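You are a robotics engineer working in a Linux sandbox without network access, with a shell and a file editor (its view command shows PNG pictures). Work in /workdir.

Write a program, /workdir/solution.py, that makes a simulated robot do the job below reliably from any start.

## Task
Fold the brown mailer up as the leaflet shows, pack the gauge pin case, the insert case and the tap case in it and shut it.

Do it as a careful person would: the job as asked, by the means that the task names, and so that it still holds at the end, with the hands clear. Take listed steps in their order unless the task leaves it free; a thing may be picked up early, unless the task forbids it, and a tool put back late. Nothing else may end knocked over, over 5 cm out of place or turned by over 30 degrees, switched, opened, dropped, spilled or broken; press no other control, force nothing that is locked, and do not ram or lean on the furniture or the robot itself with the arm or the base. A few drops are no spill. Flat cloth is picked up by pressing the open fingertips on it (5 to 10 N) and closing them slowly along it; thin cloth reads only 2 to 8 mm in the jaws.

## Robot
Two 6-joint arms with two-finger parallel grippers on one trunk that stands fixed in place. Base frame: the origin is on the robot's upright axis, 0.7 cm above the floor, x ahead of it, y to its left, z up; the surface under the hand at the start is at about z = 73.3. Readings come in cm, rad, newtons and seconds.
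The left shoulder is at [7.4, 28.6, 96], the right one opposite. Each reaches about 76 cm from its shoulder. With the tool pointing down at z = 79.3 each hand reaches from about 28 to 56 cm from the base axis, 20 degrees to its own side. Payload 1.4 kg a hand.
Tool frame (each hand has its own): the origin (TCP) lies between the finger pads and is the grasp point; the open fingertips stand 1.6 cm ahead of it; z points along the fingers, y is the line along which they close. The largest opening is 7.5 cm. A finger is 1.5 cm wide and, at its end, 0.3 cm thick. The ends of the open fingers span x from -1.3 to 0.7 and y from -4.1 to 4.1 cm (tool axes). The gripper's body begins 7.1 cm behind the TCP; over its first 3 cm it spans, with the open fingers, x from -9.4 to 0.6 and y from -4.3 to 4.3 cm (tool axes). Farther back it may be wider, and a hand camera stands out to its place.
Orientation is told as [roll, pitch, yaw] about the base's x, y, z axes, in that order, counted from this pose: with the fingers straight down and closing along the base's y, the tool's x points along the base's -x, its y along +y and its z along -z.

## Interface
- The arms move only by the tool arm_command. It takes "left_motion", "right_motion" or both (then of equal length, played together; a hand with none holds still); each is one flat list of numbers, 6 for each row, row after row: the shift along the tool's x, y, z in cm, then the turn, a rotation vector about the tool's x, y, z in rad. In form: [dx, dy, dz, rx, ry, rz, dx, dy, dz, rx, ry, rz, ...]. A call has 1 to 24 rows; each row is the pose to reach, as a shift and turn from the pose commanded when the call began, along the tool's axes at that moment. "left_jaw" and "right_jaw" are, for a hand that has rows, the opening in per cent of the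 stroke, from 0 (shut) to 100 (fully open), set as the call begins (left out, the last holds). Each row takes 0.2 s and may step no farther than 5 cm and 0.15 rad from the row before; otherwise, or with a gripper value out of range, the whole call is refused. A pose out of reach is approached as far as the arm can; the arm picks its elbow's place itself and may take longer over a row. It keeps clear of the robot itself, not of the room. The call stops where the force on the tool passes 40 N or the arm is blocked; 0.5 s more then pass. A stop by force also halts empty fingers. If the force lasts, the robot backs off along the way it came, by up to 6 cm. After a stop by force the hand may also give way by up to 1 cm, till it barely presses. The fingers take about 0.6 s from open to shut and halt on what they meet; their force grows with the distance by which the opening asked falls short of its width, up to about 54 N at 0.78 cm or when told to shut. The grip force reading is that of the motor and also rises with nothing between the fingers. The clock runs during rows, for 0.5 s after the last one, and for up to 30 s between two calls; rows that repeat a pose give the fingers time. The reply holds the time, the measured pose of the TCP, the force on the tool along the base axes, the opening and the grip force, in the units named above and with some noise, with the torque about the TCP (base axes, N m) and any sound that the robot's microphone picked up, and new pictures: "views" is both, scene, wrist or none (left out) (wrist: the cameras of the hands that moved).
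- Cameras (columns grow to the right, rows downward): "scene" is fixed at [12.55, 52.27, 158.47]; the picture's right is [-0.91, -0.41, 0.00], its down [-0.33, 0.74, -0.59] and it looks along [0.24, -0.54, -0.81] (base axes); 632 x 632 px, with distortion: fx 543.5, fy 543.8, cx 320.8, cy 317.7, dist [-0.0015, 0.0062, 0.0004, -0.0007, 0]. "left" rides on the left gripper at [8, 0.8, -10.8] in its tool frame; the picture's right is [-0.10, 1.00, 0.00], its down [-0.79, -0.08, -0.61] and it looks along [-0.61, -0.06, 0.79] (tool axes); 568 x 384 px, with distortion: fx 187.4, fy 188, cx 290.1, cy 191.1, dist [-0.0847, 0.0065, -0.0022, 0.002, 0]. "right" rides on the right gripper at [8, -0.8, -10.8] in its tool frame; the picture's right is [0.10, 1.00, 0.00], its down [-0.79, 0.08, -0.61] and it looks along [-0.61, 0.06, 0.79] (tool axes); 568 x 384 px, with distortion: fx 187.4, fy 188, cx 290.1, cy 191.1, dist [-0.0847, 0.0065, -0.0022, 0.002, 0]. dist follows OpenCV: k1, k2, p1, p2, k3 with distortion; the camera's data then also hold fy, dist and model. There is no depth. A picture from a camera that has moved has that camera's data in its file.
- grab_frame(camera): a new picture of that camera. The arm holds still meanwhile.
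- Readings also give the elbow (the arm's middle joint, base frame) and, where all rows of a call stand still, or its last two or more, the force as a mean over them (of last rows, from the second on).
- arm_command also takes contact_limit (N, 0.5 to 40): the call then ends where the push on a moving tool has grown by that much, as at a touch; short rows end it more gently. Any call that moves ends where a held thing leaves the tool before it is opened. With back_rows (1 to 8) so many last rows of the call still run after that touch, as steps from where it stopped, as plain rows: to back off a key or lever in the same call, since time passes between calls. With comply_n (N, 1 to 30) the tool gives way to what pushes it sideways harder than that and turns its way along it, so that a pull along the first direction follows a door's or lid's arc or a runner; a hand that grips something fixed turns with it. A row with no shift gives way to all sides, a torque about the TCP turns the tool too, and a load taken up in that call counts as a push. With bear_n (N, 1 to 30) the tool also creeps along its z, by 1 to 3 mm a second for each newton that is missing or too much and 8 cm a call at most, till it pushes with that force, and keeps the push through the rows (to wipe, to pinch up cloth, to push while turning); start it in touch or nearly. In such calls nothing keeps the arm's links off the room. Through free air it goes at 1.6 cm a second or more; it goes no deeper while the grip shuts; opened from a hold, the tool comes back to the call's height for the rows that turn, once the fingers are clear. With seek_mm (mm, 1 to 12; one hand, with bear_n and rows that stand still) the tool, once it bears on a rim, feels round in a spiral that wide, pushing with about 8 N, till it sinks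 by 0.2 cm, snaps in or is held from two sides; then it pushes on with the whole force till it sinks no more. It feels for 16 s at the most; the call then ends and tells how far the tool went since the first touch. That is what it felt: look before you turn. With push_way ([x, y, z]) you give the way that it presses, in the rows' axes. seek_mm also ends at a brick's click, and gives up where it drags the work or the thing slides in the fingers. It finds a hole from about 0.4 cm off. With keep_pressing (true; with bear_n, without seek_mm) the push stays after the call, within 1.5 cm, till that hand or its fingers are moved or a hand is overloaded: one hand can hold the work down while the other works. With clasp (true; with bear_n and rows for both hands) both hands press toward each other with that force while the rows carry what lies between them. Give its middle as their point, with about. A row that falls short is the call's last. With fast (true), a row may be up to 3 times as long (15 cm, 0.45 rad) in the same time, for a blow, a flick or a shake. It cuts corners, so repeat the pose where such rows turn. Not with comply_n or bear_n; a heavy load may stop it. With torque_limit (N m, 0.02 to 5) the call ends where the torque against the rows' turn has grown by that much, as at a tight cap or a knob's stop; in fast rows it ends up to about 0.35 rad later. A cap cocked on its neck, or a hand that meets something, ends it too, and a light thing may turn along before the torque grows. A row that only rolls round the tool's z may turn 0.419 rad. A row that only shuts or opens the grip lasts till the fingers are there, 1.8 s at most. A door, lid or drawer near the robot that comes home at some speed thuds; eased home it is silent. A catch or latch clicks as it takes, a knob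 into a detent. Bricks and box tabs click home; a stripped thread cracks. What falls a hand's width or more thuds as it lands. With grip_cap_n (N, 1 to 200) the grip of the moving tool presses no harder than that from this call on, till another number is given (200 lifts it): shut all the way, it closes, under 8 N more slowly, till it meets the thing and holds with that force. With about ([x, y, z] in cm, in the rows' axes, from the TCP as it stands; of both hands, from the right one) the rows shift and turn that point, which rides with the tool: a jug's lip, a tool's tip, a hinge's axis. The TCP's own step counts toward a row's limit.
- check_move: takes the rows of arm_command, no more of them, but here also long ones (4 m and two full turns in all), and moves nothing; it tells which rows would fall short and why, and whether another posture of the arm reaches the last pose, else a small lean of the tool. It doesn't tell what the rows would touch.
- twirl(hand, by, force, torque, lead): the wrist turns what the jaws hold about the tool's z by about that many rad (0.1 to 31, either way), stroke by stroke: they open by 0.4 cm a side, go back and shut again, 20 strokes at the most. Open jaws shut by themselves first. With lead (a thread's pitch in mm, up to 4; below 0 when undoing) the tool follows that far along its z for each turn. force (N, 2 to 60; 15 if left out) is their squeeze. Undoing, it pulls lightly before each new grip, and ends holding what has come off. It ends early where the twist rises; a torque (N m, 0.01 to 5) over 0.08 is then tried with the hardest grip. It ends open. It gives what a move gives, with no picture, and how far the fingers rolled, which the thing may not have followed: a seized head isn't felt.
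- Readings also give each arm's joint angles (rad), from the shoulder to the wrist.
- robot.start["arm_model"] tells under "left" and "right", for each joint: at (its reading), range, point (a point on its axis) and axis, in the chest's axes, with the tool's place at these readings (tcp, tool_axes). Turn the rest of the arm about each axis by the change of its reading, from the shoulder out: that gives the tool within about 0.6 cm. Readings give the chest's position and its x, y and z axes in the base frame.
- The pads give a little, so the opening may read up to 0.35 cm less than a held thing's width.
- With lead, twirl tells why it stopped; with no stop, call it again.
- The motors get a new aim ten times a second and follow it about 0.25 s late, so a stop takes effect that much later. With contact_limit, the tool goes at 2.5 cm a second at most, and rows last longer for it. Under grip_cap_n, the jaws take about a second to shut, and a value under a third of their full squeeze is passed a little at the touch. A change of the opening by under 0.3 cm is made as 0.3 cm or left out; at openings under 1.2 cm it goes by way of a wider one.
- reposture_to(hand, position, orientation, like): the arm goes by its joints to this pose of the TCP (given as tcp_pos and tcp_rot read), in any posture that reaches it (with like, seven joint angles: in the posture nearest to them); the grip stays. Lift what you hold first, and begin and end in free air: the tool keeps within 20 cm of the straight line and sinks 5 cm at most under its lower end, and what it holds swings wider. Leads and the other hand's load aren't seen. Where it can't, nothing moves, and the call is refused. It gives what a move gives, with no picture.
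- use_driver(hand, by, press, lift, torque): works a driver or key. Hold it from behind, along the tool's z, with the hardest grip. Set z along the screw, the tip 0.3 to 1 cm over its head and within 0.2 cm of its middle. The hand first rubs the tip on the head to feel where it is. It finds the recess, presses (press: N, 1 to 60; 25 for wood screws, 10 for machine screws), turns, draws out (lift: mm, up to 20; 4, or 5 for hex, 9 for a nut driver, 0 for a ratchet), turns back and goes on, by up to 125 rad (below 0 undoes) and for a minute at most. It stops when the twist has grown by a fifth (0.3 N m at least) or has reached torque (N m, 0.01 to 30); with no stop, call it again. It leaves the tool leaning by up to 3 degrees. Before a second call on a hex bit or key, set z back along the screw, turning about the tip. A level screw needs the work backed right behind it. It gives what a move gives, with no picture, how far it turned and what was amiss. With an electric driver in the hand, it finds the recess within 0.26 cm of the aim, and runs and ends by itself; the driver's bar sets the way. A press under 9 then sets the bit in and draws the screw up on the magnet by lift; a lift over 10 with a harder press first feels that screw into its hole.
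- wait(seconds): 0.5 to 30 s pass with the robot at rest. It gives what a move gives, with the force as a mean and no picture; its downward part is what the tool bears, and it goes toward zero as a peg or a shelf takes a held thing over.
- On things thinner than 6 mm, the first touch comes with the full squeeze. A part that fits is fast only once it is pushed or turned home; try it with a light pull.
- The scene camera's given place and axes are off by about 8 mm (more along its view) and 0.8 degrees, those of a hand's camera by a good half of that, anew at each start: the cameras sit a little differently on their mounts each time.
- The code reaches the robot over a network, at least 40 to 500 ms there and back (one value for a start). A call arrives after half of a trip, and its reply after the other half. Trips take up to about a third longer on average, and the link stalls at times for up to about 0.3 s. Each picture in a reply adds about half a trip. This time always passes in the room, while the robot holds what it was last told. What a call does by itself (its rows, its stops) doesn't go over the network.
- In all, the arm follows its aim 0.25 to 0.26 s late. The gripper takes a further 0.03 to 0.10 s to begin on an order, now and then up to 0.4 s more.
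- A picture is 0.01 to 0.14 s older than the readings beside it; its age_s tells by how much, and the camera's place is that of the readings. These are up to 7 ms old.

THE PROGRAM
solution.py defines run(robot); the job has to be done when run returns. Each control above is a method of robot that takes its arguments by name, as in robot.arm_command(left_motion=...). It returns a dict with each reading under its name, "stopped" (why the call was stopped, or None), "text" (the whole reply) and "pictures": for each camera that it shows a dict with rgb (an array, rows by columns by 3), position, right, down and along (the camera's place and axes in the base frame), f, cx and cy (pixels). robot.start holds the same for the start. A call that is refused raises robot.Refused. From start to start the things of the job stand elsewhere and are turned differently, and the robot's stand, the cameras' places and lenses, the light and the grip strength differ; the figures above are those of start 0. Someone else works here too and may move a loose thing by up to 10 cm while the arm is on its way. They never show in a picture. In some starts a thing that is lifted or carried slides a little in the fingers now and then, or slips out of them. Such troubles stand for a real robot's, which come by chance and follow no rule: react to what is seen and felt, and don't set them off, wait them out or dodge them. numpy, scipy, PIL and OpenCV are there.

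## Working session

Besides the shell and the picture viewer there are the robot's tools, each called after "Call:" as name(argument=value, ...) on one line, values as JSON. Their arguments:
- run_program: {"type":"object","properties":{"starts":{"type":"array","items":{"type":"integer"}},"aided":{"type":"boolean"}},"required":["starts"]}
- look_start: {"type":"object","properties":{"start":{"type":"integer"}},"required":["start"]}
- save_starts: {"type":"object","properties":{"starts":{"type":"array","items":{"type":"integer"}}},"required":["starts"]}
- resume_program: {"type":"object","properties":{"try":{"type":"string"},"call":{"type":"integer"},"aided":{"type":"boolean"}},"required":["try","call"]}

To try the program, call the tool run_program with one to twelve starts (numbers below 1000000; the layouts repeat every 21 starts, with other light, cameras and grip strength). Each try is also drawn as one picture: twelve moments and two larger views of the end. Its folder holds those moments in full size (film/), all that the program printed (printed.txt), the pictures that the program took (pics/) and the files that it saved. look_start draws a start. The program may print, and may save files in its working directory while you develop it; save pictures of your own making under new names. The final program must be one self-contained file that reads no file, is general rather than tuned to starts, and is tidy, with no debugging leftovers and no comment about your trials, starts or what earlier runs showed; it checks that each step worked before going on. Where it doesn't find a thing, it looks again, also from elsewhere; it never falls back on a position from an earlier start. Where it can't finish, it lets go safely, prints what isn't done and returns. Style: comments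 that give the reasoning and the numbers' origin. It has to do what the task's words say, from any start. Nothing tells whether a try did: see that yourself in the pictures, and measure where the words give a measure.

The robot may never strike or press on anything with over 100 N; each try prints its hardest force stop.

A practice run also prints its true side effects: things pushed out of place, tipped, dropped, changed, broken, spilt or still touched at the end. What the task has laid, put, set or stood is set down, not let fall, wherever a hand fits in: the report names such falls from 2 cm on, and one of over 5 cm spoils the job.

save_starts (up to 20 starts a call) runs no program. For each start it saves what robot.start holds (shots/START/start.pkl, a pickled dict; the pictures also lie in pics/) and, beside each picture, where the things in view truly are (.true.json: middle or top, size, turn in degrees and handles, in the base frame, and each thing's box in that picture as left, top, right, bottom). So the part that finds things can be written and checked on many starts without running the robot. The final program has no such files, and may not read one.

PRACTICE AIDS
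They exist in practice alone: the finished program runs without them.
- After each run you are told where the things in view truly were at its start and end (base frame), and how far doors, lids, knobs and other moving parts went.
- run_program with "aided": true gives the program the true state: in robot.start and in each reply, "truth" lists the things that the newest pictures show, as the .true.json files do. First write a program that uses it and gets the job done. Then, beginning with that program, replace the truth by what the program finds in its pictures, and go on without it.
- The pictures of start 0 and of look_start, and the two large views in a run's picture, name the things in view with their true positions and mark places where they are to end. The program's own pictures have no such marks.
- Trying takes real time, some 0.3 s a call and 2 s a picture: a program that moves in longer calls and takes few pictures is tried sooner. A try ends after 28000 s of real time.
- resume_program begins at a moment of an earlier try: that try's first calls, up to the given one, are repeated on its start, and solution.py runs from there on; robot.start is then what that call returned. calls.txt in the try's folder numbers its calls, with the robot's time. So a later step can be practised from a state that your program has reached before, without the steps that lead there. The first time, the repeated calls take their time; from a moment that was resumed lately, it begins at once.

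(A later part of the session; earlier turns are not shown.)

```bash
cd /workdir; cat src/a_base.py
```

```text
"""Folds a flat mailer, packs three cases in it and shuts it.

Lengths are in cm, forces in N, joint angles in rad and crease angles in degrees.
"""
import itertools
from collections import namedtuple
from functools import partial

import cv2
import numpy as np
from scipy.spatial.transform import Rotation

UP = np.array([0.0, 0.0, 1.0])
SIDE = {"left": 1, "right": -1}
OTHER = {"left": "right", "right": "left"}


class Trouble(Exception):
    """A step cannot be done as things stand."""


# ------------------------------------------------------------------ geometry

def vec(*parts):
    return np.array(parts, float)


def unit(v):
    v = np.asarray(v, float)
    return v / (np.linalg.norm(v, axis=-1, keepdims=True) + 1e-12)


def norm(v):
    return np.linalg.norm(v, axis=-1)


def dot(a, b):
    return (a * b).sum(-1)


def sind(a):
    return np.sin(np.radians(a))


def cosd(a):
    return np.cos(np.radians(a))


def wrap(a):
    return (a + np.pi) % (2 * np.pi) - np.pi


def turn(rotvec):
    return Rotation.from_rotvec(rotvec).as_matrix()


def turn_of(matrix):
    return Rotation.from_matrix(matrix).as_rotvec()


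def axes(z, x):
    """Axes with the given z, and x as near to the given one as may be."""
    z = unit(z)
    x = unit(np.asarray(x, float) - z * np.dot(x, z))
    return np.c_[x, np.cross(z, x), z]


# ------------------------------------------------------------------ the arms

# A hand's pose is that of the point midway between the fingertips, TIP ahead of the TCP.
# push and twist are the force and the torque that it is to put on the work there.
Pose = namedtuple("Pose", "p R push twist", defaults=(np.zeros(3), np.zeros(3)))
TIP = 1.6
STROKE = 7.5

# Link lengths and joint ranges, as robot.start["arm_model"] gives them.
SHOULDER = vec(6, 30, 96)
UPPER_ARM, FOREARM, WRIST_LINK, ELBOW_ZERO = 26.4, 25.225, 7.4, 1.811
WRIST = vec(-4.4, 0, -16.63 - TIP)
Q_LOW = vec(-2.58, -1.535, 0.035, -1.535, 0.035, -2.059)
Q_HIGH = vec(3.01, 2.059, 3.054, 1.535, 3.106, 2.059)

Chain = namedtuple("Chain", "p R points axes")


def chain(side, q):
    """The tip's pose, and a point on and the direction of each joint axis; q is (..., 6)."""
    s = SIDE[side]
    q1, q2, q3, q4, q5, q6 = np.moveaxis(np.asarray(q, float), -1, 0)[..., None]
    out = np.cos(q1) * vec(1, 0, 0) - s * np.sin(q1) * vec(0, 1, 0)
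    across = np.cos(q1) * vec(0, 1, 0) + s * np.sin(q1) * vec(1, 0, 0)

    def rising(a):
        return np.cos(a) * out + np.sin(a) * UP

    root = SHOULDER * [1, s, 1] + 0 * out
    shoulder = root + 2 * out
    elbow = shoulder + UPPER_ARM * rising(np.pi / 2 - q2)
    knuckle = elbow + FOREARM * rising(ELBOW_ZERO - q2 - q3)
    pitch = np.pi / 2 - q2 - q3 - q4
    wrist = knuckle + WRIST_LINK * rising(pitch)
    pivot = rising(pitch + np.pi / 2)
    z = np.sin(q5) * rising(pitch) - s * np.cos(q5) * across
    level = np.sin(q5) * across + s * np.cos(q5) * rising(pitch)
    x = -np.cos(q6) * pivot - s * np.sin(q6) * level
    y = np.cos(q6) * level - s * np.sin(q6) * pivot
    R = np.stack([x, y, z], -1)
    return Chain(wrist - R @ WRIST, R, np.stack([root, shoulder, elbow, knuckle, wrist, wrist], -2),
                 np.stack([-s * UP + 0 * out, across, across, across, s * pivot, -s * z], -2))


def joints_for(side, p, R):
    """Joint angles for tip poses, and how far (rad) they stay inside the arm's limits."""
    s = SIDE[side]
    x, y, z = np.moveaxis(R, -1, 0)
    wrist = p + R @ WRIST - SHOULDER * [1, s, 1]
    out = unit(wrist * [1, 1, 0])
    pitch = np.arctan2(dot(z, out), -z[..., 2]) - np.pi / 2
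    pivot = -np.sin(pitch)[..., None] * out + np.cos(pitch)[..., None] * UP
    far = dot(wrist, out) - 2 - WRIST_LINK * np.cos(pitch)
    high = wrist[..., 2] - WRIST_LINK * np.sin(pitch)
    span = np.hypot(far, high)
    bend = np.arccos(np.clip((span ** 2 - UPPER_ARM ** 2 - FOREARM ** 2) / (2 * UPPER_ARM * FOREARM), -1, 1))
    rise = np.arctan2(high, far) + np.arctan2(FOREARM * np.sin(bend), UPPER_ARM + FOREARM * np.cos(bend))
    q2 = np.pi / 2 - rise
    q3 = ELBOW_ZERO - np.pi / 2 + bend
    q = np.stack([-s * np.arctan2(out[..., 1], out[..., 0]), q2, q3, np.pi / 2 - pitch - q2 - q3,
                  np.arccos(np.clip(s * np.cross(z, out)[..., 2], -1, 1)),
                  np.arctan2(-s * dot(y, pivot), -dot(x, pivot))], -1)
    return q, np.minimum(np.minimum(q - Q_LOW, Q_HIGH - q).min(-1), (UPPER_ARM + FOREARM - span) / 10)


def jacobian(side, q):
    """The tip's shift (cm) and turn for one rad of each joint, 6 x 6."""
    c = chain(side, q)
    return np.r_[np.cross(c.axes, c.p - c.points).T, c.axes.T]


def beads(a, b, count, radius):
    """A row of spheres (x, y, z, r) from a to b."""
    centres = np.linspace(a, b, count, axis=-2)
    return np.concatenate([centres, np.full(centres.shape[:-1] + (1,), radius)], -1)


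# Spheres that fill the hand, in the tip's axes, sized from the robot's description and its
# pictures. A finger is a flat triangle: straight on the camera's side, with a heel opposite.
FINGER = np.vstack([beads((0.4, 0.15, -0.15), (-0.4, 0.15, -0.15), 2, 0.15),
                    beads((0.35, 0.25, -1.3), (-1.5, 0.25, -1.3), 3, 0.25),
                    beads((0.25, 0.35, -2.6), (-2.7, 0.35, -2.6), 3, 0.35),
                    beads((0, 0.65, -4.3), (-4.4, 0.65, -4.3), 4, 0.65),
                    beads((-0.5, 1.1, -7), (-8.3, 1.1, -7), 5, 1.2)])
PALM = np.vstack([beads((-0.5, y, -9.6), (-8.3, y, -9.6), 4, 1.5) for y in (-3.2, 0, 3.2)]
                 + [beads((-4.4, 0, -12.5), (-4.4, 0, -19), 3, 3.3), [(-8.3, 0, -12, 1.6)],
                    beads((0, 0, -13.9), (6, 0, -13.5), 4, 1.0), [(8.7, 0, -13.3, 2.2)]])
TIP_BEADS = 2 * np.count_nonzero(FINGER[:, 2] > -2)
FINGER_BEADS = 2 * len(FINGER)
HAND_BEADS = FINGER_BEADS + len(PALM)


def arm_beads(side, q, opening, *load):
    """Spheres that fill the fingers from the tips on, the rest of the hand and the arm, in that order."""
    c = chain(side, q)
    finger = FINGER + [0, opening / 2, 0, 0]
    local = np.vstack([np.hstack([finger, finger * [1, -1, 1, 1]]).reshape(-1, 4), PALM, *load])
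    centres = local[:, :3] @ np.swapaxes(c.R, -1, -2) + c.p[..., None, :]
    hand = np.concatenate([centres, 0 * centres[..., :1] + local[:, 3:]], -1)
    _, shoulder, elbow, knuckle, wrist, _ = np.moveaxis(c.points, -2, 0)
    motor = SIDE[side] * c.axes[..., 4, :]
    along = unit(knuckle - elbow)
    crank = elbow + 5.8 * np.cross(along, c.axes[..., 1, :]) + 1.4 * along
    return np.concatenate([hand, beads(wrist + 3.5 * motor, wrist + 7 * motor, 2, 3.5),
                           beads(knuckle, knuckle, 1, 4.4), beads(knuckle, crank, 7, 3.5),
                           beads(crank, elbow, 2, 5.2), beads(elbow, (elbow + shoulder) / 2, 4, 3.5)], -2)


# ------------------------------------------------------------------ the mailer

HALF_CARD = 0.15
HALF_DEPTH = 5.4   # from the floor's middle to the front and back creases
HALF_WIDTH = 9.8   # to the side creases
HEIGHT = 5.8

Panel = namedtuple("Panel", "parent outward crease outline")


def blank_panels():
    """The flat blank, measured in its pictures.

    The origin is the floor's middle, y points to the lid, and left is -x. A panel hangs on its
    parent by a crease that lies `crease` from the origin, square to `outward`.
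    """
    def mirror(outline):
        return [(-x, y) for x, y in reversed(outline)]

    def flip(outline):
        return [(x, -y) for x, y in reversed(outline)]

    def whole(half):
        return half + mirror(half)

    ear = [(9.5, 5.68), (14.2, 5.68), (14.5, 6.0), (14.5, 9.5), (12.0, 10.85), (9.5, 11.08)]
    inner = [(21.98, 1.7), (22.25, 1.8), (22.25, 3.8), (21.98, 3.9), (21.98, 4.82), (16.3, 5.15)]
    wing = [(8.7, 11.5), (10.4, 12.1), (11.7, 13.2), (12.9, 14.8), (13.6, 16.3), (13.6, 19.3), (8.7, 21.1)]
    rows = {
        "floor": (None, (0, 1), 0, whole([(9.8, -5.4), (9.8, 5.4)])),
        "front wall": ("floor", (0, -1), 5.4,
                       whole([(0.55, -10.25), (0.95, -10.65), (1.1, -11.2), (9.5, -11.2), (9.5, -5.4)])),
        "back wall": ("floor", (0, 1), 5.4, whole([(9.5, 5.4), (9.5, 11.2)])),
        "lid": ("back wall", (0, 1), 11.2, whole([(8.7, 11.2), (8.7, 21.7)])),
        "tuck flap": ("lid", (0, 1), 21.7,
                      whole([(8.35, 21.7), (8.15, 25.0), (7.8, 25.95), (7.2, 26.55), (6.3, 26.9)])),
    }
    for side, s, place in (("right", 1, list), ("left", -1, mirror)):
        rows[side + " front ear"] = ("front wall", (s, 0), 9.5, place(flip(ear)))
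        rows[side + " back ear"] = ("back wall", (s, 0), 9.5, place(ear))
        rows[side + " outer wall"] = ("floor", (s, 0), 9.8,
                                      place([(9.8, -5.55), (15.6, -5.55), (15.6, 5.55), (9.8, 5.55)]))
        rows[side + " wall top"] = (side + " outer wall", (s, 0), 15.6,
                                    place([(15.6, -5.2), (16.3, -5.2), (16.3, 5.2), (15.6, 5.2)]))
        rows[side + " inner wall"] = (side + " wall top", (s, 0), 16.3, place(flip(inner) + inner))
        rows[side + " lid wing"] = ("lid", (s, 0), 8.7, place(wing))
    return {name: Panel(parent, vec(*outward, 0), crease, np.c_[outline, np.zeros(len(outline))])
            for name, (parent, outward, crease, outline) in rows.items()}


PANELS = blank_panels()
NAMES = list(PANELS)
CREASES = NAMES[1:]
# Maps of the blank at 1 mm a cell, with its origin at cell 300: each panel, and the distance to it.
PANEL_MASKS = np.array([cv2.fillPoly(np.zeros((600, 600), np.uint8), [np.int32(panel.outline[:, :2] * 10 + 300.5)], 1)
                        for panel in PANELS.values()]) > 0
PANEL_AWAY = np.array([cv2.distanceTransform(np.uint8(~mask), cv2.DIST_L2, 5) / 10 for mask in PANEL_MASKS])


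class Mailer:
    """The floor's place p and axes R, and the angle of each crease."""

    def __init__(self, p, R, angles=None):
        self.p, self.R = p, R
        self.angles = {**dict.fromkeys(CREASES, 0.0), **(angles or {})}
        self.place = vec(p[0], p[1], np.arctan2(R[1, 0] - R[0, 1], R[0, 0] + R[1, 1]))
        self.frames = {"floor": (p, R)}
        for name in CREASES:
            parent, outward, crease, _ = PANELS[name]
            origin, M = self.frames[parent]
            bend = cv2.Rodrigues(np.radians(self.angles[name]) * vec(outward[1], -outward[0], 0))[0]
            self.frames[name] = (origin + M @ (outward - bend @ outward) * crease, M @ bend)
        self.origins = np.array([self.frames[name][0] for name in NAMES])
        self.axes = np.array([self.frames[name][1] for name in NAMES])

    def bent(self, angles):
        return Mailer(self.p, self.R, {**self.angles, **angles})

    def put(self, place):
        return Mailer(vec(place[0], place[1], self.p[2]), turn(place[2] * UP), self.angles)

    def tilted(self, degrees, about, lift=0.0):
        """Turned by a rotation vector about a point, both in the floor's axes, and then lifted."""
        R = self.R @ turn(np.radians(degrees))
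        return Mailer(self.point(about) - R @ vec(*about) + lift * UP, R, self.angles)

    def point(self, local, panel="floor"):
        origin, M = self.frames[panel]
        return origin + np.asarray(local, float) @ M.T

    def spread(self, points, panels):
        """Where points of the blank are, each on the panel with the given number."""
        return self.origins[panels] + np.einsum("nij,nj->ni", self.axes[panels], points)

    def pose(self, tip, z, x, push=(0, 0, 0), twist=(0, 0, 0), panel="floor"):
        """A hand's pose, given in the axes of one panel."""
        M = self.frames[panel][1]
        return Pose(self.point(tip, panel), M @ axes(z, x), M @ vec(*push), M @ vec(*twist))

    def distance(self, points):
        """From each point to each panel."""
        local = np.einsum("...nj,njk->...nk", points[..., None, :] - self.origins, self.axes)
        x, y = np.moveaxis(np.clip(local[..., :2] * 10 + 300.5, 0, 599).astype(int), -1, 0)
        aside = PANEL_AWAY[np.arange(len(NAMES)), y, x] + np.maximum(abs(local[..., :2]).max(-1) - 30, 0)
        return np.hypot(aside, local[..., 2]) - HALF_CARD
```

```bash
cd /workdir; cat src/e_plan.py
```

```text
# ------------------------------------------------------------------ planning

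# A stroke of work is a list of keys: a hand's pose and opening, the mailer's shape by then, and
# the other hand's pose while it holds the mailer. A way to do a stroke names the working hand,
# and makes the keys for a given mailer.
Key = namedtuple("Key", "pose opening mailer hold", defaults=(None,))
Way = namedtuple("Way", "side make")

PLACES = np.array(list(itertools.product(np.arange(30, 55, 2.0), np.arange(-24, 25, 4.0),
                                         np.radians(np.arange(-210, 31, 10)))))
BLANK_MIDDLE = vec(0, 4.5, 0)   # centre of the least circle round the flat blank


def ways(make, sides=SIDE, **choices):
    return [Way(side, partial(make, **dict(zip(choices, values))))
            for values in itertools.product(*choices.values()) for side in sides]


def stacked(keys):
    return np.array([key.pose.p for key in keys]), np.array([key.pose.R for key in keys])


def ease(cell, side, p, R):
    """How freely an arm passes through poses (..., K): its least room at the joints' limits
    (0.1 rad counts 1) and at the chest (1 is 2 cm). A low fingertip must be over the bench."""
    q, room = joints_for(side, p, R)
    over_bench = np.where(p[..., 2] < cell.bench.z + 0.6, cell.bench.inward(p) - 4, 9)
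    result = np.minimum(10 * room, over_bench).min(-1) - 9.0 * (abs(np.diff(q[..., 5])) > 2).any(-1)
    result, some = np.array(result), result > 0
    result[some] = np.minimum(result[some], chest_gap(arm_beads(side, q[some], 0)).min(-1) - 1)
    return result


def swept(side, keys):
    """The arm's beads at each key."""
    postures = joints_for(side, *stacked(keys))[0] if keys else []
    return [arm_beads(side, q, key.opening) for q, key in zip(postures, keys)]


def margin(cell, side, keys, first=FINGER_BEADS):
    """A stroke's least room to spare, from the bead `first` on. 1 is just enough, 3 plenty."""
    result = min(ease(cell, side, *stacked(keys)), 3)
    if result > 0:
        for spheres, key in zip(swept(side, keys), keys):
            # The beads stand out a little beyond the hand, and card may be brushed.
            result = min(result, 0.5 + 2 * cell.bench_gap(spheres[first:]), 1.7 + 2 * card_gap(spheres[first:], key.mailer),
                         gap_between(spheres, cell.obstacles["leaflet"]) - 1)
    return result


def holding(keys):
    """The same stroke as the holding hand sees it."""
    return [Key(key.hold, 0.3, key.mailer) for key in keys if key.hold]


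def working(keys):
    return [key for key in keys if key.pose]


def joint_margin(cell, side, keys):
    """The margin of both hands, and between them."""
    result, both = margin(cell, side, working(keys)), [key for key in working(keys) if key.hold]
    if both and result > 0:
        gaps = map(gap_between, swept(side, both), swept(OTHER[side], holding(both)))
        result = min(result, margin(cell, OTHER[side], holding(keys)), min(gaps) - ARM_GAP - 0.5)
    return result


def ranked(cell, options, mailer):
    """(margin, way) for the ways that will do, the best first."""
    rated = [(joint_margin(cell, way.side, way.make(mailer)), way) for way in options]
    return sorted((pair for pair in rated if pair[0] >= 1), key=lambda pair: -min(pair[0], 2.5))


def will_do(cell, options, mailer):
    return any(joint_margin(cell, way.side, way.make(mailer)) > 1.3 for way in options)


def carried_to(mailer, places, points):
    """Where points that ride with the mailer come to lie for each of its places."""
    spin = turn((places[:, 2:] - mailer.place[2]) * UP)
    return (points - mailer.p * [1, 1, 0]) @ spin.transpose(0, 2, 1) + places[:, None] * [1, 1, 0], spin


def ease_at(cell, side, keys, places):
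    if not keys:
        return 9
    p, R = stacked(keys)
    p, spin = carried_to(cell.mailer, places, p)
    return ease(cell, side, p, spin[:, None] @ R)


def outline_beads(mailer, places):
    points = carried_to(mailer, places, mailer.spread(EDGE_POINT[::6], EDGE_PANEL[::6]))[0]
    return np.concatenate([points, 0.5 + 0 * points[..., :1]], -1)


def standing_room(cell, mailer, places):
    """How well the mailer stays on the bench and off the leaflet at each place; 1 is enough."""
    room = cell.bench.inward(carried_to(mailer, places, mailer.point([BLANK_MIDDLE / 2]))[0][:, 0]) - 7.5
    if mailer.angles["back wall"] > 70:
        corners = carried_to(mailer, places, mailer.point(PANELS["floor"].outline))[0]
        room = cell.bench.inward(corners).min(-1) - 1.5
    return np.minimum(room, [gap_between(spheres, cell.obstacles["leaflet"][::6]) + 0.3
                             for spheres in outline_beads(mailer, places)])


def arrange(cell, *strokes):
    """The best way to do the first stroke, with no case in its path. If there is none, the mailer
    is moved, to a place that suits the other strokes as well if that can be."""
    for attempt in range(16):
        mailer = cell.mailer
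        here = ranked(cell, strokes[0], mailer)
        if here:
            side, keys = here[0][1].side, here[0][1].make(mailer)
            hands = [*swept(side, working(keys)), *swept(OTHER[side], holding(keys))]
            if make_room(cell, hands, [key.mailer for key in keys]):
                continue
            return here[0][1]
        room = np.minimum(standing_room(cell, mailer, PLACES) + 1, 3)
        for options in strokes:
            some, best = room > 1, 0
            for way in options:
                keys = way.make(mailer)
                best = np.maximum(best, np.minimum(ease_at(cell, way.side, working(keys), PLACES[some]),
                                                   ease_at(cell, OTHER[way.side], holding(keys), PLACES[some])))
            room[some] = np.minimum(room[some], best)
        cost = norm((PLACES - mailer.place)[:, :2]) / 12 + abs(wrap(PLACES[:, 2] - mailer.place[2])) - 1.5 * room
        order = [k for k in np.argsort(cost) if room[k] > 1.2]
        goal = next((PLACES[k] for k in order[:30] + order[30::5]
                     if all(will_do(cell, options, mailer.put(PLACES[k])) for options in strokes)), None)
        if goal is not None:
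            (carry if mailer.angles["front wall"] > 70 else drag)(cell, goal)
        elif len(strokes) > 1:
            strokes = strokes[:-1]
        else:
            break
    raise Trouble("the mailer cannot be brought within reach")


def watching(cell, side, target, swing):
    """A pose high up, with the arm swung so many degrees inward, whose camera faces the target."""
    out = vec(cosd(swing), -SIDE[side] * sind(swing), 0)
    tip = SHOULDER * [1, SIDE[side], 0] + 32 * out + (cell.bench.z + 23) * UP
    sight = unit((target - tip) * [1, 1, 0])
    return Pose(tip, axes(0.25 * out + 0.25 * sight - UP, -sight - 0.7 * out))


def stand_by(cell, side, keys=(), target=None):
    """Takes an idle hand out of the way of the other hand's keys, to where it can watch."""
    others = np.vstack([cell.beads(OTHER[side]), *swept(OTHER[side], keys)])
    for swing in range(20, -70, -15):
        pose = watching(cell, side, cell.mailer.p if target is None else target, swing)
        spheres = swept(side, [Key(pose, STROKE, None)])[0]
        if min([gap_between(spheres, others) - ARM_GAP - 2, cell.work_gap(spheres, cell.mailer)]
               + [cell.work_gap(spheres, key.mailer) for key in keys]) > 3:
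            break
    if apart(pose, cell.pose(side))[0] > 2:
        cell.travel(side, pose)


def approach(cell, way):
    """Brings a hand to its first key, and corrects it by what the cameras see from there.
    Returns the keys for the mailer as it now lies."""
    keys = way.make(cell.mailer)
    cell.travel(way.side, keys[0].pose, None if len(cell.arms[way.side].load) else keys[0].opening)
    look(cell)
    fresh = way.make(cell.mailer)
    if apart(fresh[0].pose, keys[0].pose)[0] > 1.5:
        raise Trouble("the mailer is not where it was")
    cell.move({way.side: [fresh[0].pose]})
    cell.settle(way.side)
    return fresh


def follow(cell, side, keys, speed=4.0, **options):
    if not cell.move({side: [key.pose for key in keys]}, speed, **options):
        raise Trouble(f"the {side} hand was stopped")


def withdraw(cell, side, far=3.0, opening=None):
    """Takes the load off a hand and draws it back along its fingers."""
    goal = cell.arms[side].goal
    if opening is not None:
        cell.move({side: [shifted(goal, 0)]}, 8)
        cell.grip(side, opening)
        cell.arms[side].anchor = None
    cell.move({side: [shifted(goal, 0), shifted(goal, -far * goal.R[:, 2])]}, 8)


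# Where the jaws pinch a long wall or its ear: how far along, and how steeply the fingers come in.
Grasp = namedtuple("Grasp", "panel along slant camera")


def grasp_pose(mailer, grasp, back=0.0, press=0.0, balance=0.0):
    """The hand on a wall. It presses the floor onto the bench `balance` in from that wall's crease."""
    s = 1 if "back" in grasp.panel else -1
    fingers = vec(-grasp.camera * cosd(grasp.slant), -s * sind(grasp.slant), 0)
    pose = mailer.pose(vec(grasp.along, s * (HALF_DEPTH + 3.4), 0) - back * fingers, fingers, (grasp.camera, 0, 0),
                       panel=grasp.panel)
    answer = mailer.point((np.clip(grasp.along, -9, 9), s * (HALF_DEPTH - balance), 0))
    return Pose(pose.p, pose.R, -press * UP, np.cross(answer - pose.p, -press * UP))


def pinch(cell, side):
    if cell.grip(side, 0, grip_cap_n=200) < 0.12:   # card reads 0.26
        withdraw(cell, side, 4, 2.6)
        raise Trouble(f"the {side} hand has missed the card")


def riding(pose, panel, before, after):
    """A pose that keeps its place on a panel while the mailer changes."""
    origin, M = before.frames[panel]
    return after.pose((pose.p - origin) @ M, pose.R[:, 2] @ M, pose.R[:, 0] @ M, panel=panel)


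def squared(mailer):
    return mailer.bent({"front wall": 90})


def hold_keys(mailer, grasp):
    """The first keys of a two-handed stroke: the holder comes down on the front wall and sets it upright."""
    return [Key(None, 0, shape, grasp_pose(shape, grasp, back))
            for shape, back in ((mailer, 4), (mailer, 0), (squared(mailer), 0))]


def take_hold(cell, way):
    """The other hand pinches the front wall. Returns the way that is left for the working hand."""
    holder = OTHER[way.side]
    stand_by(cell, way.side, holding(way.make(cell.mailer)))
    keys = approach(cell, Way(holder, lambda mailer: [key._replace(opening=2.6) for key in holding(way.make(mailer))]))
    follow(cell, holder, keys[1:2])
    pinch(cell, holder)
    cell.arms[holder].anchor = keys[2].pose
    follow(cell, holder, keys[2:3])
    cell.settle(holder, within=0.2)
    cell.tracker.assume({"front wall": 90}, 1.5)
    look(cell, shift=1.5)
    return Way(way.side, lambda mailer: working(way.make(mailer)))


# ------------------------------------------------------------------ moving the mailer

DRAG_PRESS = 8.0        # clearly more than the joints' friction
BENCH_FRICTION = 0.5
DRAG_SPOTS = [vec(x, y, HALF_CARD) for x, y in ((-19, 0), (19, 0), (-12.5, 0), (12.5, 0), (0, 0), (-6, -8), (6, -8),
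                                                (-6, 8), (6, 8), (-6, 17), (6, 17), (0, 24))]


def upright(side, tip, push=(0, 0, 0)):
    """The hand pointing down with its camera toward its shoulder; far out it leans to reach."""
    out = (tip - SHOULDER * [1, SIDE[side], 1]) * [1, 1, 0]
    lean = np.clip((norm(out) - 36) * 1.5, 0, 50)
    return Pose(tip, axes(sind(lean) * unit(out) - cosd(lean) * UP, -out), vec(*push))


def drag_keys(side, mailer, places, spot):
    tips = carried_to(mailer, places, mailer.point([spot]))[0][:, 0]
    pushes = DRAG_PRESS * (BENCH_FRICTION * unit(np.gradient(tips, axis=0)) - UP)
    poses = [upright(side, tips[0] + 2 * UP), upright(side, tips[0]), upright(side, tips[0], -DRAG_PRESS * UP)]
    poses += [upright(side, tip, push) for tip, push in zip(tips, pushes)]
    poses += [upright(side, tips[-1], -DRAG_PRESS * UP), upright(side, tips[-1]), upright(side, tips[-1] + 3 * UP)]
    return [Key(pose, 0, mailer.put(place)) for pose, place in zip(poses, [places[0]] * 3 + [*places] + [places[-1]] * 3)]


def legs_toward(cell, goal):
    """Rows of places that lead toward a goal and keep the mailer on the bench, the longest first."""
    mailer = cell.mailer
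    start, end = mailer.point(BLANK_MIDDLE), mailer.put(goal).point(BLANK_MIDDLE)
    swing = wrap(goal[2] - mailer.place[2])
    least = min(standing_room(cell, mailer, mailer.place[None])[0] - 0.3, 0)
    detours = sorted(itertools.product((-8, -4, 0, 4, 8), (-12, -6, 0, 6, 12), [0]), key=norm)
    for limit, detour in [(2.4, detours[0]), *itertools.product((1.3, 0.9, 0.5, 0.0), detours)]:
        shares = np.linspace(0, 1, 6)[:, None]
        yaws = mailer.place[2] + np.clip(swing, -limit, limit) * shares
        places = start + (end + detour - start) * shares - turn(yaws * UP) @ BLANK_MIDDLE
        places[:, 2:] = yaws
        if standing_room(cell, mailer, places).min() >= least and norm((places[-1] - places[0]) * [1, 1, 15]) > 0.5:
            yield places


def plan_drag(cell, goal):
    """The longest drag toward a place that two fingertips can make: its places, and both hands' keys."""
    mailer = cell.mailer
    spots = [spot for spot in DRAG_SPOTS if mailer.distance(mailer.point(spot)).min() < 0.1]
    for places in legs_toward(cell, goal):
        strokes = {side: [drag_keys(side, mailer, places, spot) for spot in spots] for side in SIDE}
        strokes = [[(keys, swept(side, keys)) for keys in strokes[side] if margin(cell, side, keys, TIP_BEADS) > 1]
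                   for side in SIDE]
        pairs = [(norm(left[1].pose.p - right[1].pose.p), left, right)
                 for (left, own), (right, other) in itertools.product(*strokes)
                 if min(map(gap_between, own, other)) > ARM_GAP + 2]
        span, left, right = max(pairs, key=lambda pair: pair[0], default=(0, 0, 0))
        if span > 17:   # wide enough to turn the blank with little force
            return places, {"left": left, "right": right}
    raise Trouble("the blank cannot be dragged from where it lies")


def drag(cell, goal):
    places, strokes = plan_drag(cell, goal)
    if make_room(cell, [], [*map(cell.mailer.put, places)]):
        return
    print('  drag',cell.mailer.place*[1,1,57.3],places[-1]*[1,1,57.3],'goal',goal*[1,1,57.3])
    for side in sorted(SIDE, key=lambda side: -gap_between(swept(side, strokes[side])[0], cell.beads(OTHER[side]))):
        cell.travel(side, strokes[side][0].pose, 0)
    look(cell)
    if norm((cell.mailer.place - places[0]) * [1, 1, 0]) + 20 * abs(wrap(cell.mailer.place - places[0])[2]) < 1.5:
        cell.move({side: [key.pose for key in keys] for side, keys in strokes.items()}, 7)
        cell.tracker.expect(cell.mailer.put(places[-1]), 2)
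        look(cell, shift=4)
        tell(cell,f'dragged {cell.match:.2f}')


def carry_keys(mailer, places, along, slant, camera):
    grasp = Grasp("front wall", along, slant, camera)
    shapes = [mailer, mailer, *map(mailer.put, places[1:]), mailer.put(places[-1])]
    return [Key(grasp_pose(shape, grasp, back), 2.6, shape) for shape, back in zip(shapes, [4] + [0] * len(places) + [4])]


def carry(cell, goal):
    """Once the front wall stands, one hand slides the mailer by it."""
    for places in legs_toward(cell, goal):
        options = ways(partial(carry_keys, places=places), slant=(75, 60, 90), along=(-4, 4), camera=(-1, 1))
        for _, way in ranked(cell, options, cell.mailer)[:1]:
            if make_room(cell, swept(way.side, way.make(cell.mailer)), [*map(cell.mailer.put, places)]):
                return
            print('  carry',way.side,{k:v for k,v in way.make.keywords.items() if k!='places'},places[-1]*[1,1,57.3],'goal',goal*[1,1,57.3])
            stand_by(cell, OTHER[way.side], way.make(cell.mailer))
            keys = approach(cell, way)
            follow(cell, way.side, keys[1:2])
            pinch(cell, way.side)
            follow(cell, way.side, keys[2:-1], 8); hand(cell,way.side,'carried')
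            withdraw(cell, way.side, 4, 2.6)
            cell.tracker.expect(keys[-1].mailer, 2)
            look(cell, shift=3)
            tell(cell,f'carried {cell.match:.2f}')
            return
    raise Trouble("the mailer cannot be carried from where it stands")
```

```bash
cd /workdir; cat src/f_walls.py
```

```text
# ------------------------------------------------------------------ the front and back walls

# A crease that is held folded for DWELL seconds keeps about 0.65 of what lay beyond its first
# 15 degrees. So a wall stays upright only after a fold to some 150 degrees.
ELASTIC, KEPT, DWELL = 15.0, 0.65, 15.0


def rest_after(angle):
    return KEPT * max(angle - ELASTIC, 0)


def crease_moment(angle, length):
    """What it takes (N cm) to fold a crease on at this angle; felt at the wrist on the front wall."""
    return length * np.interp(angle, (0, ELASTIC, 180), (0, 0.65, 1.8))


def expect_rest(cell, folded):
    cell.tracker.assume({name: max(rest_after(angle), cell.mailer.angles[name])
                         for name, angle in folded.angles.items() if angle > cell.mailer.angles[name] + 5}, 8)


def pry_keys(mailer, along, camera, lean, top=62):
    """Raises the front wall's free edge. One open finger presses the floor down near the crease,
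    the other squeezes against the cut edge, and the hand rolls over the first."""
    outward, beside, inside = vec(0, -1, 0), vec(camera, 0, 0), 0.8

    def key(roll, press, outer, lift=0.0):
        """outer is the part of the press that the outer finger bears."""
        angle = max(roll + np.degrees(np.arcsin(inside * sind(roll) / HEIGHT)), mailer.angles["front wall"])
        opening = inside * cosd(roll) + HEIGHT * cosd(angle - roll)
        half = opening / 2 * (cosd(roll) * outward + sind(roll) * UP)
        tip = vec(along, inside - HALF_DEPTH, lift + HALF_CARD + 0.25 * sind(max(roll, 0)) + 0.55 * sind(lean))
        fingers = cosd(lean) * (sind(roll) * outward - cosd(roll) * UP) - sind(lean) * beside
        return Key(mailer.pose(tip + half, fingers, beside, -press * UP, np.cross(half, UP) * (press - 2 * outer)),
                   opening + 0.9 * (roll < 0), mailer.bent({"front wall": angle}))

    # At -2.4 degrees one fingertip is on the card and the other on the bench. Both slide a little as
    # the jaws shut, which evens out their load. 22 N then keep the inner one from sliding on.
    return [key(-2.4, 0, 0, 1.5), key(-2.4, 0, 0), key(-2.4, 18, 6), key(0, 22, 0),
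            *(key(roll, 22, -2.5) for roll in np.linspace(4, top, 5))]


def pry(cell, way):
    side = way.side
    keys = approach(cell, way)
    follow(cell, side, keys[1:3]); hand(cell,side,'press')
    cell.grip(side, 0, grip_cap_n=16); hand(cell,side,f'squeeze {cell.reply[side+"_grasp_force"]}')
    follow(cell, side, keys[3:], 6); hand(cell,side,'top')
    cell.wait(DWELL); snap(cell,'top',side)
    # Rolled back this far, the outer finger lets the wall spring back without pressing it down.
    cell.move({side: [keys[-3].pose]}, 8, {side: STROKE})
    withdraw(cell, side, 3)
    expect_rest(cell, keys[-1].mailer)


def twist_keys(mailer, name, grasp, start, yielding=0, top=154):
    """Folds a pinched wall over, pressing down so that the bench takes the crease's moment."""
    keys = []
    for angle in np.linspace(start, top, 7):
        shape = mailer.bent({grasp.panel: -yielding * max(angle - 90, 0) / (top - 90), name: angle})
        keys.append(Key(grasp_pose(shape, grasp, 0, 8, crease_moment(angle, 19) / 6), 0.3, shape))
    shape = mailer.bent({name: 88})
    return keys + [Key(grasp_pose(shape, grasp, back), 2.6, shape) for back in (0, 4)]


def front_keys(mailer, along, slant, camera, least=30):
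    grasp = Grasp("front wall", along, slant, camera)
    shape = mailer.bent({"front wall": max(mailer.angles["front wall"], least)})
    return [Key(grasp_pose(shape, grasp, back), 2.0, shape) for back in (4, 0)] \
        + twist_keys(mailer, "front wall", grasp, shape.angles["front wall"])


def twist(cell, side, keys):
    follow(cell, side, keys[:-2], 6)
    cell.wait(DWELL); hand(cell,side,'top'); snap(cell,'top',OTHER[side],side)
    cell.move({side: [shifted(key.pose, 0) for key in (keys[-4], keys[-2])]}, 7)
    withdraw(cell, side, 4, 2.6)
    cell.tracker.expect(keys[-1].mailer, 2)
    expect_rest(cell, keys[-3].mailer)


def raise_front_wall(cell):
    folds = ways(front_keys, slant=(75, 60, 90, 45), along=(-5, 5), camera=(-1, 1))
    angle = cell.mailer.angles["front wall"]
    if angle < 25:
        way = arrange(cell, ways(pry_keys, lean=(0, 12), along=(-5, 5), camera=(-1, 1)), folds); print('  pry',way.side,way.make.keywords)
        stand_by(cell, OTHER[way.side], way.make(cell.mailer))
        pry(cell, way)
        look(cell, anywhere("front wall", 0, 60), shift=2)
    else:
        way = arrange(cell, folds); print('  fold',way.side,way.make.keywords)
        stand_by(cell, OTHER[way.side], way.make(cell.mailer))
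        keys = approach(cell, way)
        follow(cell, way.side, keys[1:2]); hand(cell,way.side,'in')
        pinch(cell, way.side)
        twist(cell, way.side, keys[2:])
        cell.tracker.assume({f"{side} front ear": -15 for side in SIDE}, 10)
        look(cell, anywhere("front wall", angle - 5, 105), shift=2)
    tell(cell,f'{cell.match:.2f}')


FRONT_CREASE = vec(0, -HALF_DEPTH, 0)
SAG = 42.0   # by up to so much the front crease opens under the weight of the rest of the blank


def tipped(mailer, tilt, lift=0.0, **angles):
    return mailer.bent({name + " wall": angle for name, angle in angles.items()}).tilted((tilt, 0, 0), FRONT_CREASE, lift)


def back_keys(mailer, side, tilt, yielding, held):
    """The holder lifts the mailer by its front wall, which gives the other hand room to pinch a back
    ear: the lid leaves nothing else to take that wall by. The ear may yield at the end."""
    grasp = Grasp(side + " back ear", -12.5 * SIDE[side], 42, -SIDE[side])
    rest = mailer.angles["back wall"]
    shown = tipped(mailer, tilt - rest, 5, front=mailer.angles["front wall"] - SAG)
    down = tipped(mailer, 45 - rest, front=min(85 - rest, mailer.angles["front wall"]))
    keys = [Key(grasp_pose(shape, grasp, back), opening, shape, grasp_pose(shape, held))
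            for shape, back, opening in ((shown, 8, 3.5), (shown, 0, 3.5), (down, 0, 0.3))]
    for share in (0.3, 0.6, 0.85):
        shape = tipped(mailer, (45 - rest) * (1 - share), back=rest + (60 - rest) * share)
        keys.append(Key(grasp_pose(shape, grasp, 0, 1.5, 2 * HALF_DEPTH), 0.3, shape))
    return hold_keys(mailer, held) + keys + twist_keys(mailer, "back wall", grasp, 60, yielding)


def back_ways():
    return [way for side, s in SIDE.items() for way in ways(
        partial(back_keys, side=side), [side], yielding=(30, 45), tilt=(25, 35),
        held=[Grasp("front wall", 3.0 * s, slant, camera) for slant in (60, 80) for camera in (-s, s)])]


def hold_up(cell, holder, key):
    """Lifts the mailer by its front wall, and sees how far the rest of it sags."""
    follow(cell, holder, holding([key]))
    cell.settle(holder, within=0.3); hand(cell,holder,'tipped')
    cell.tracker.expect(key.mailer, 0.5)
    cell.tracker.assume({"front wall": key.mailer.angles["front wall"]})
    shapes = [tipped(key.mailer, more, front=key.mailer.angles["front wall"] + more) for more in range(-30, 31, 3)]
    hanging = cell.tracker.likeliest(cell.views(), shapes, ~CARRIED["front wall"]); tell(cell,f"hanging {hanging.angles['front wall']:.0f}")
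    cell.tracker.expect(hanging, 0.5)
    cell.tracker.assume({name: hanging.angles[name] for name in ("front wall", "back wall", "lid")}, 4)


def raise_back_wall(cell):
    way = arrange(cell, back_ways()); print('  back',way.side,way.make.keywords)
    side, holder = way.side, OTHER[way.side]
    keys = take_hold(cell, way).make(cell.mailer)
    hold_up(cell, holder, keys[0])
    look(cell, shift=1.5); tell(cell,f'tipped {cell.match:.2f}')
    reach = approach(cell, Way(side, lambda mailer: [
        Key(riding(key.pose, side + " back ear", key.mailer, mailer), key.opening, mailer) for key in keys[:2]]))
    tell(cell,f'near {cell.match:.2f}')
    follow(cell, side, reach[1:]); hand(cell,side,'in')
    pinch(cell, side)
    cell.move({side: [keys[2].pose], holder: [keys[2].hold]})
    cell.tracker.expect(keys[2].mailer, 1)
    cell.tracker.assume({"front wall": keys[3].mailer.angles["front wall"]})
    withdraw(cell, holder, 4, 2.6)
    stand_by(cell, holder, keys); snap(cell,'alone',holder,side)
    twist(cell, side, keys[3:])
    cell.tracker.assume({f"{side} back ear": -8 for side in SIDE}, 10)
    cell.tracker.assume({"lid": 0}, 6)
    look(cell, anywhere("back wall", 40, 105), shift=2)
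    tell(cell,f'{cell.match:.2f}')
```

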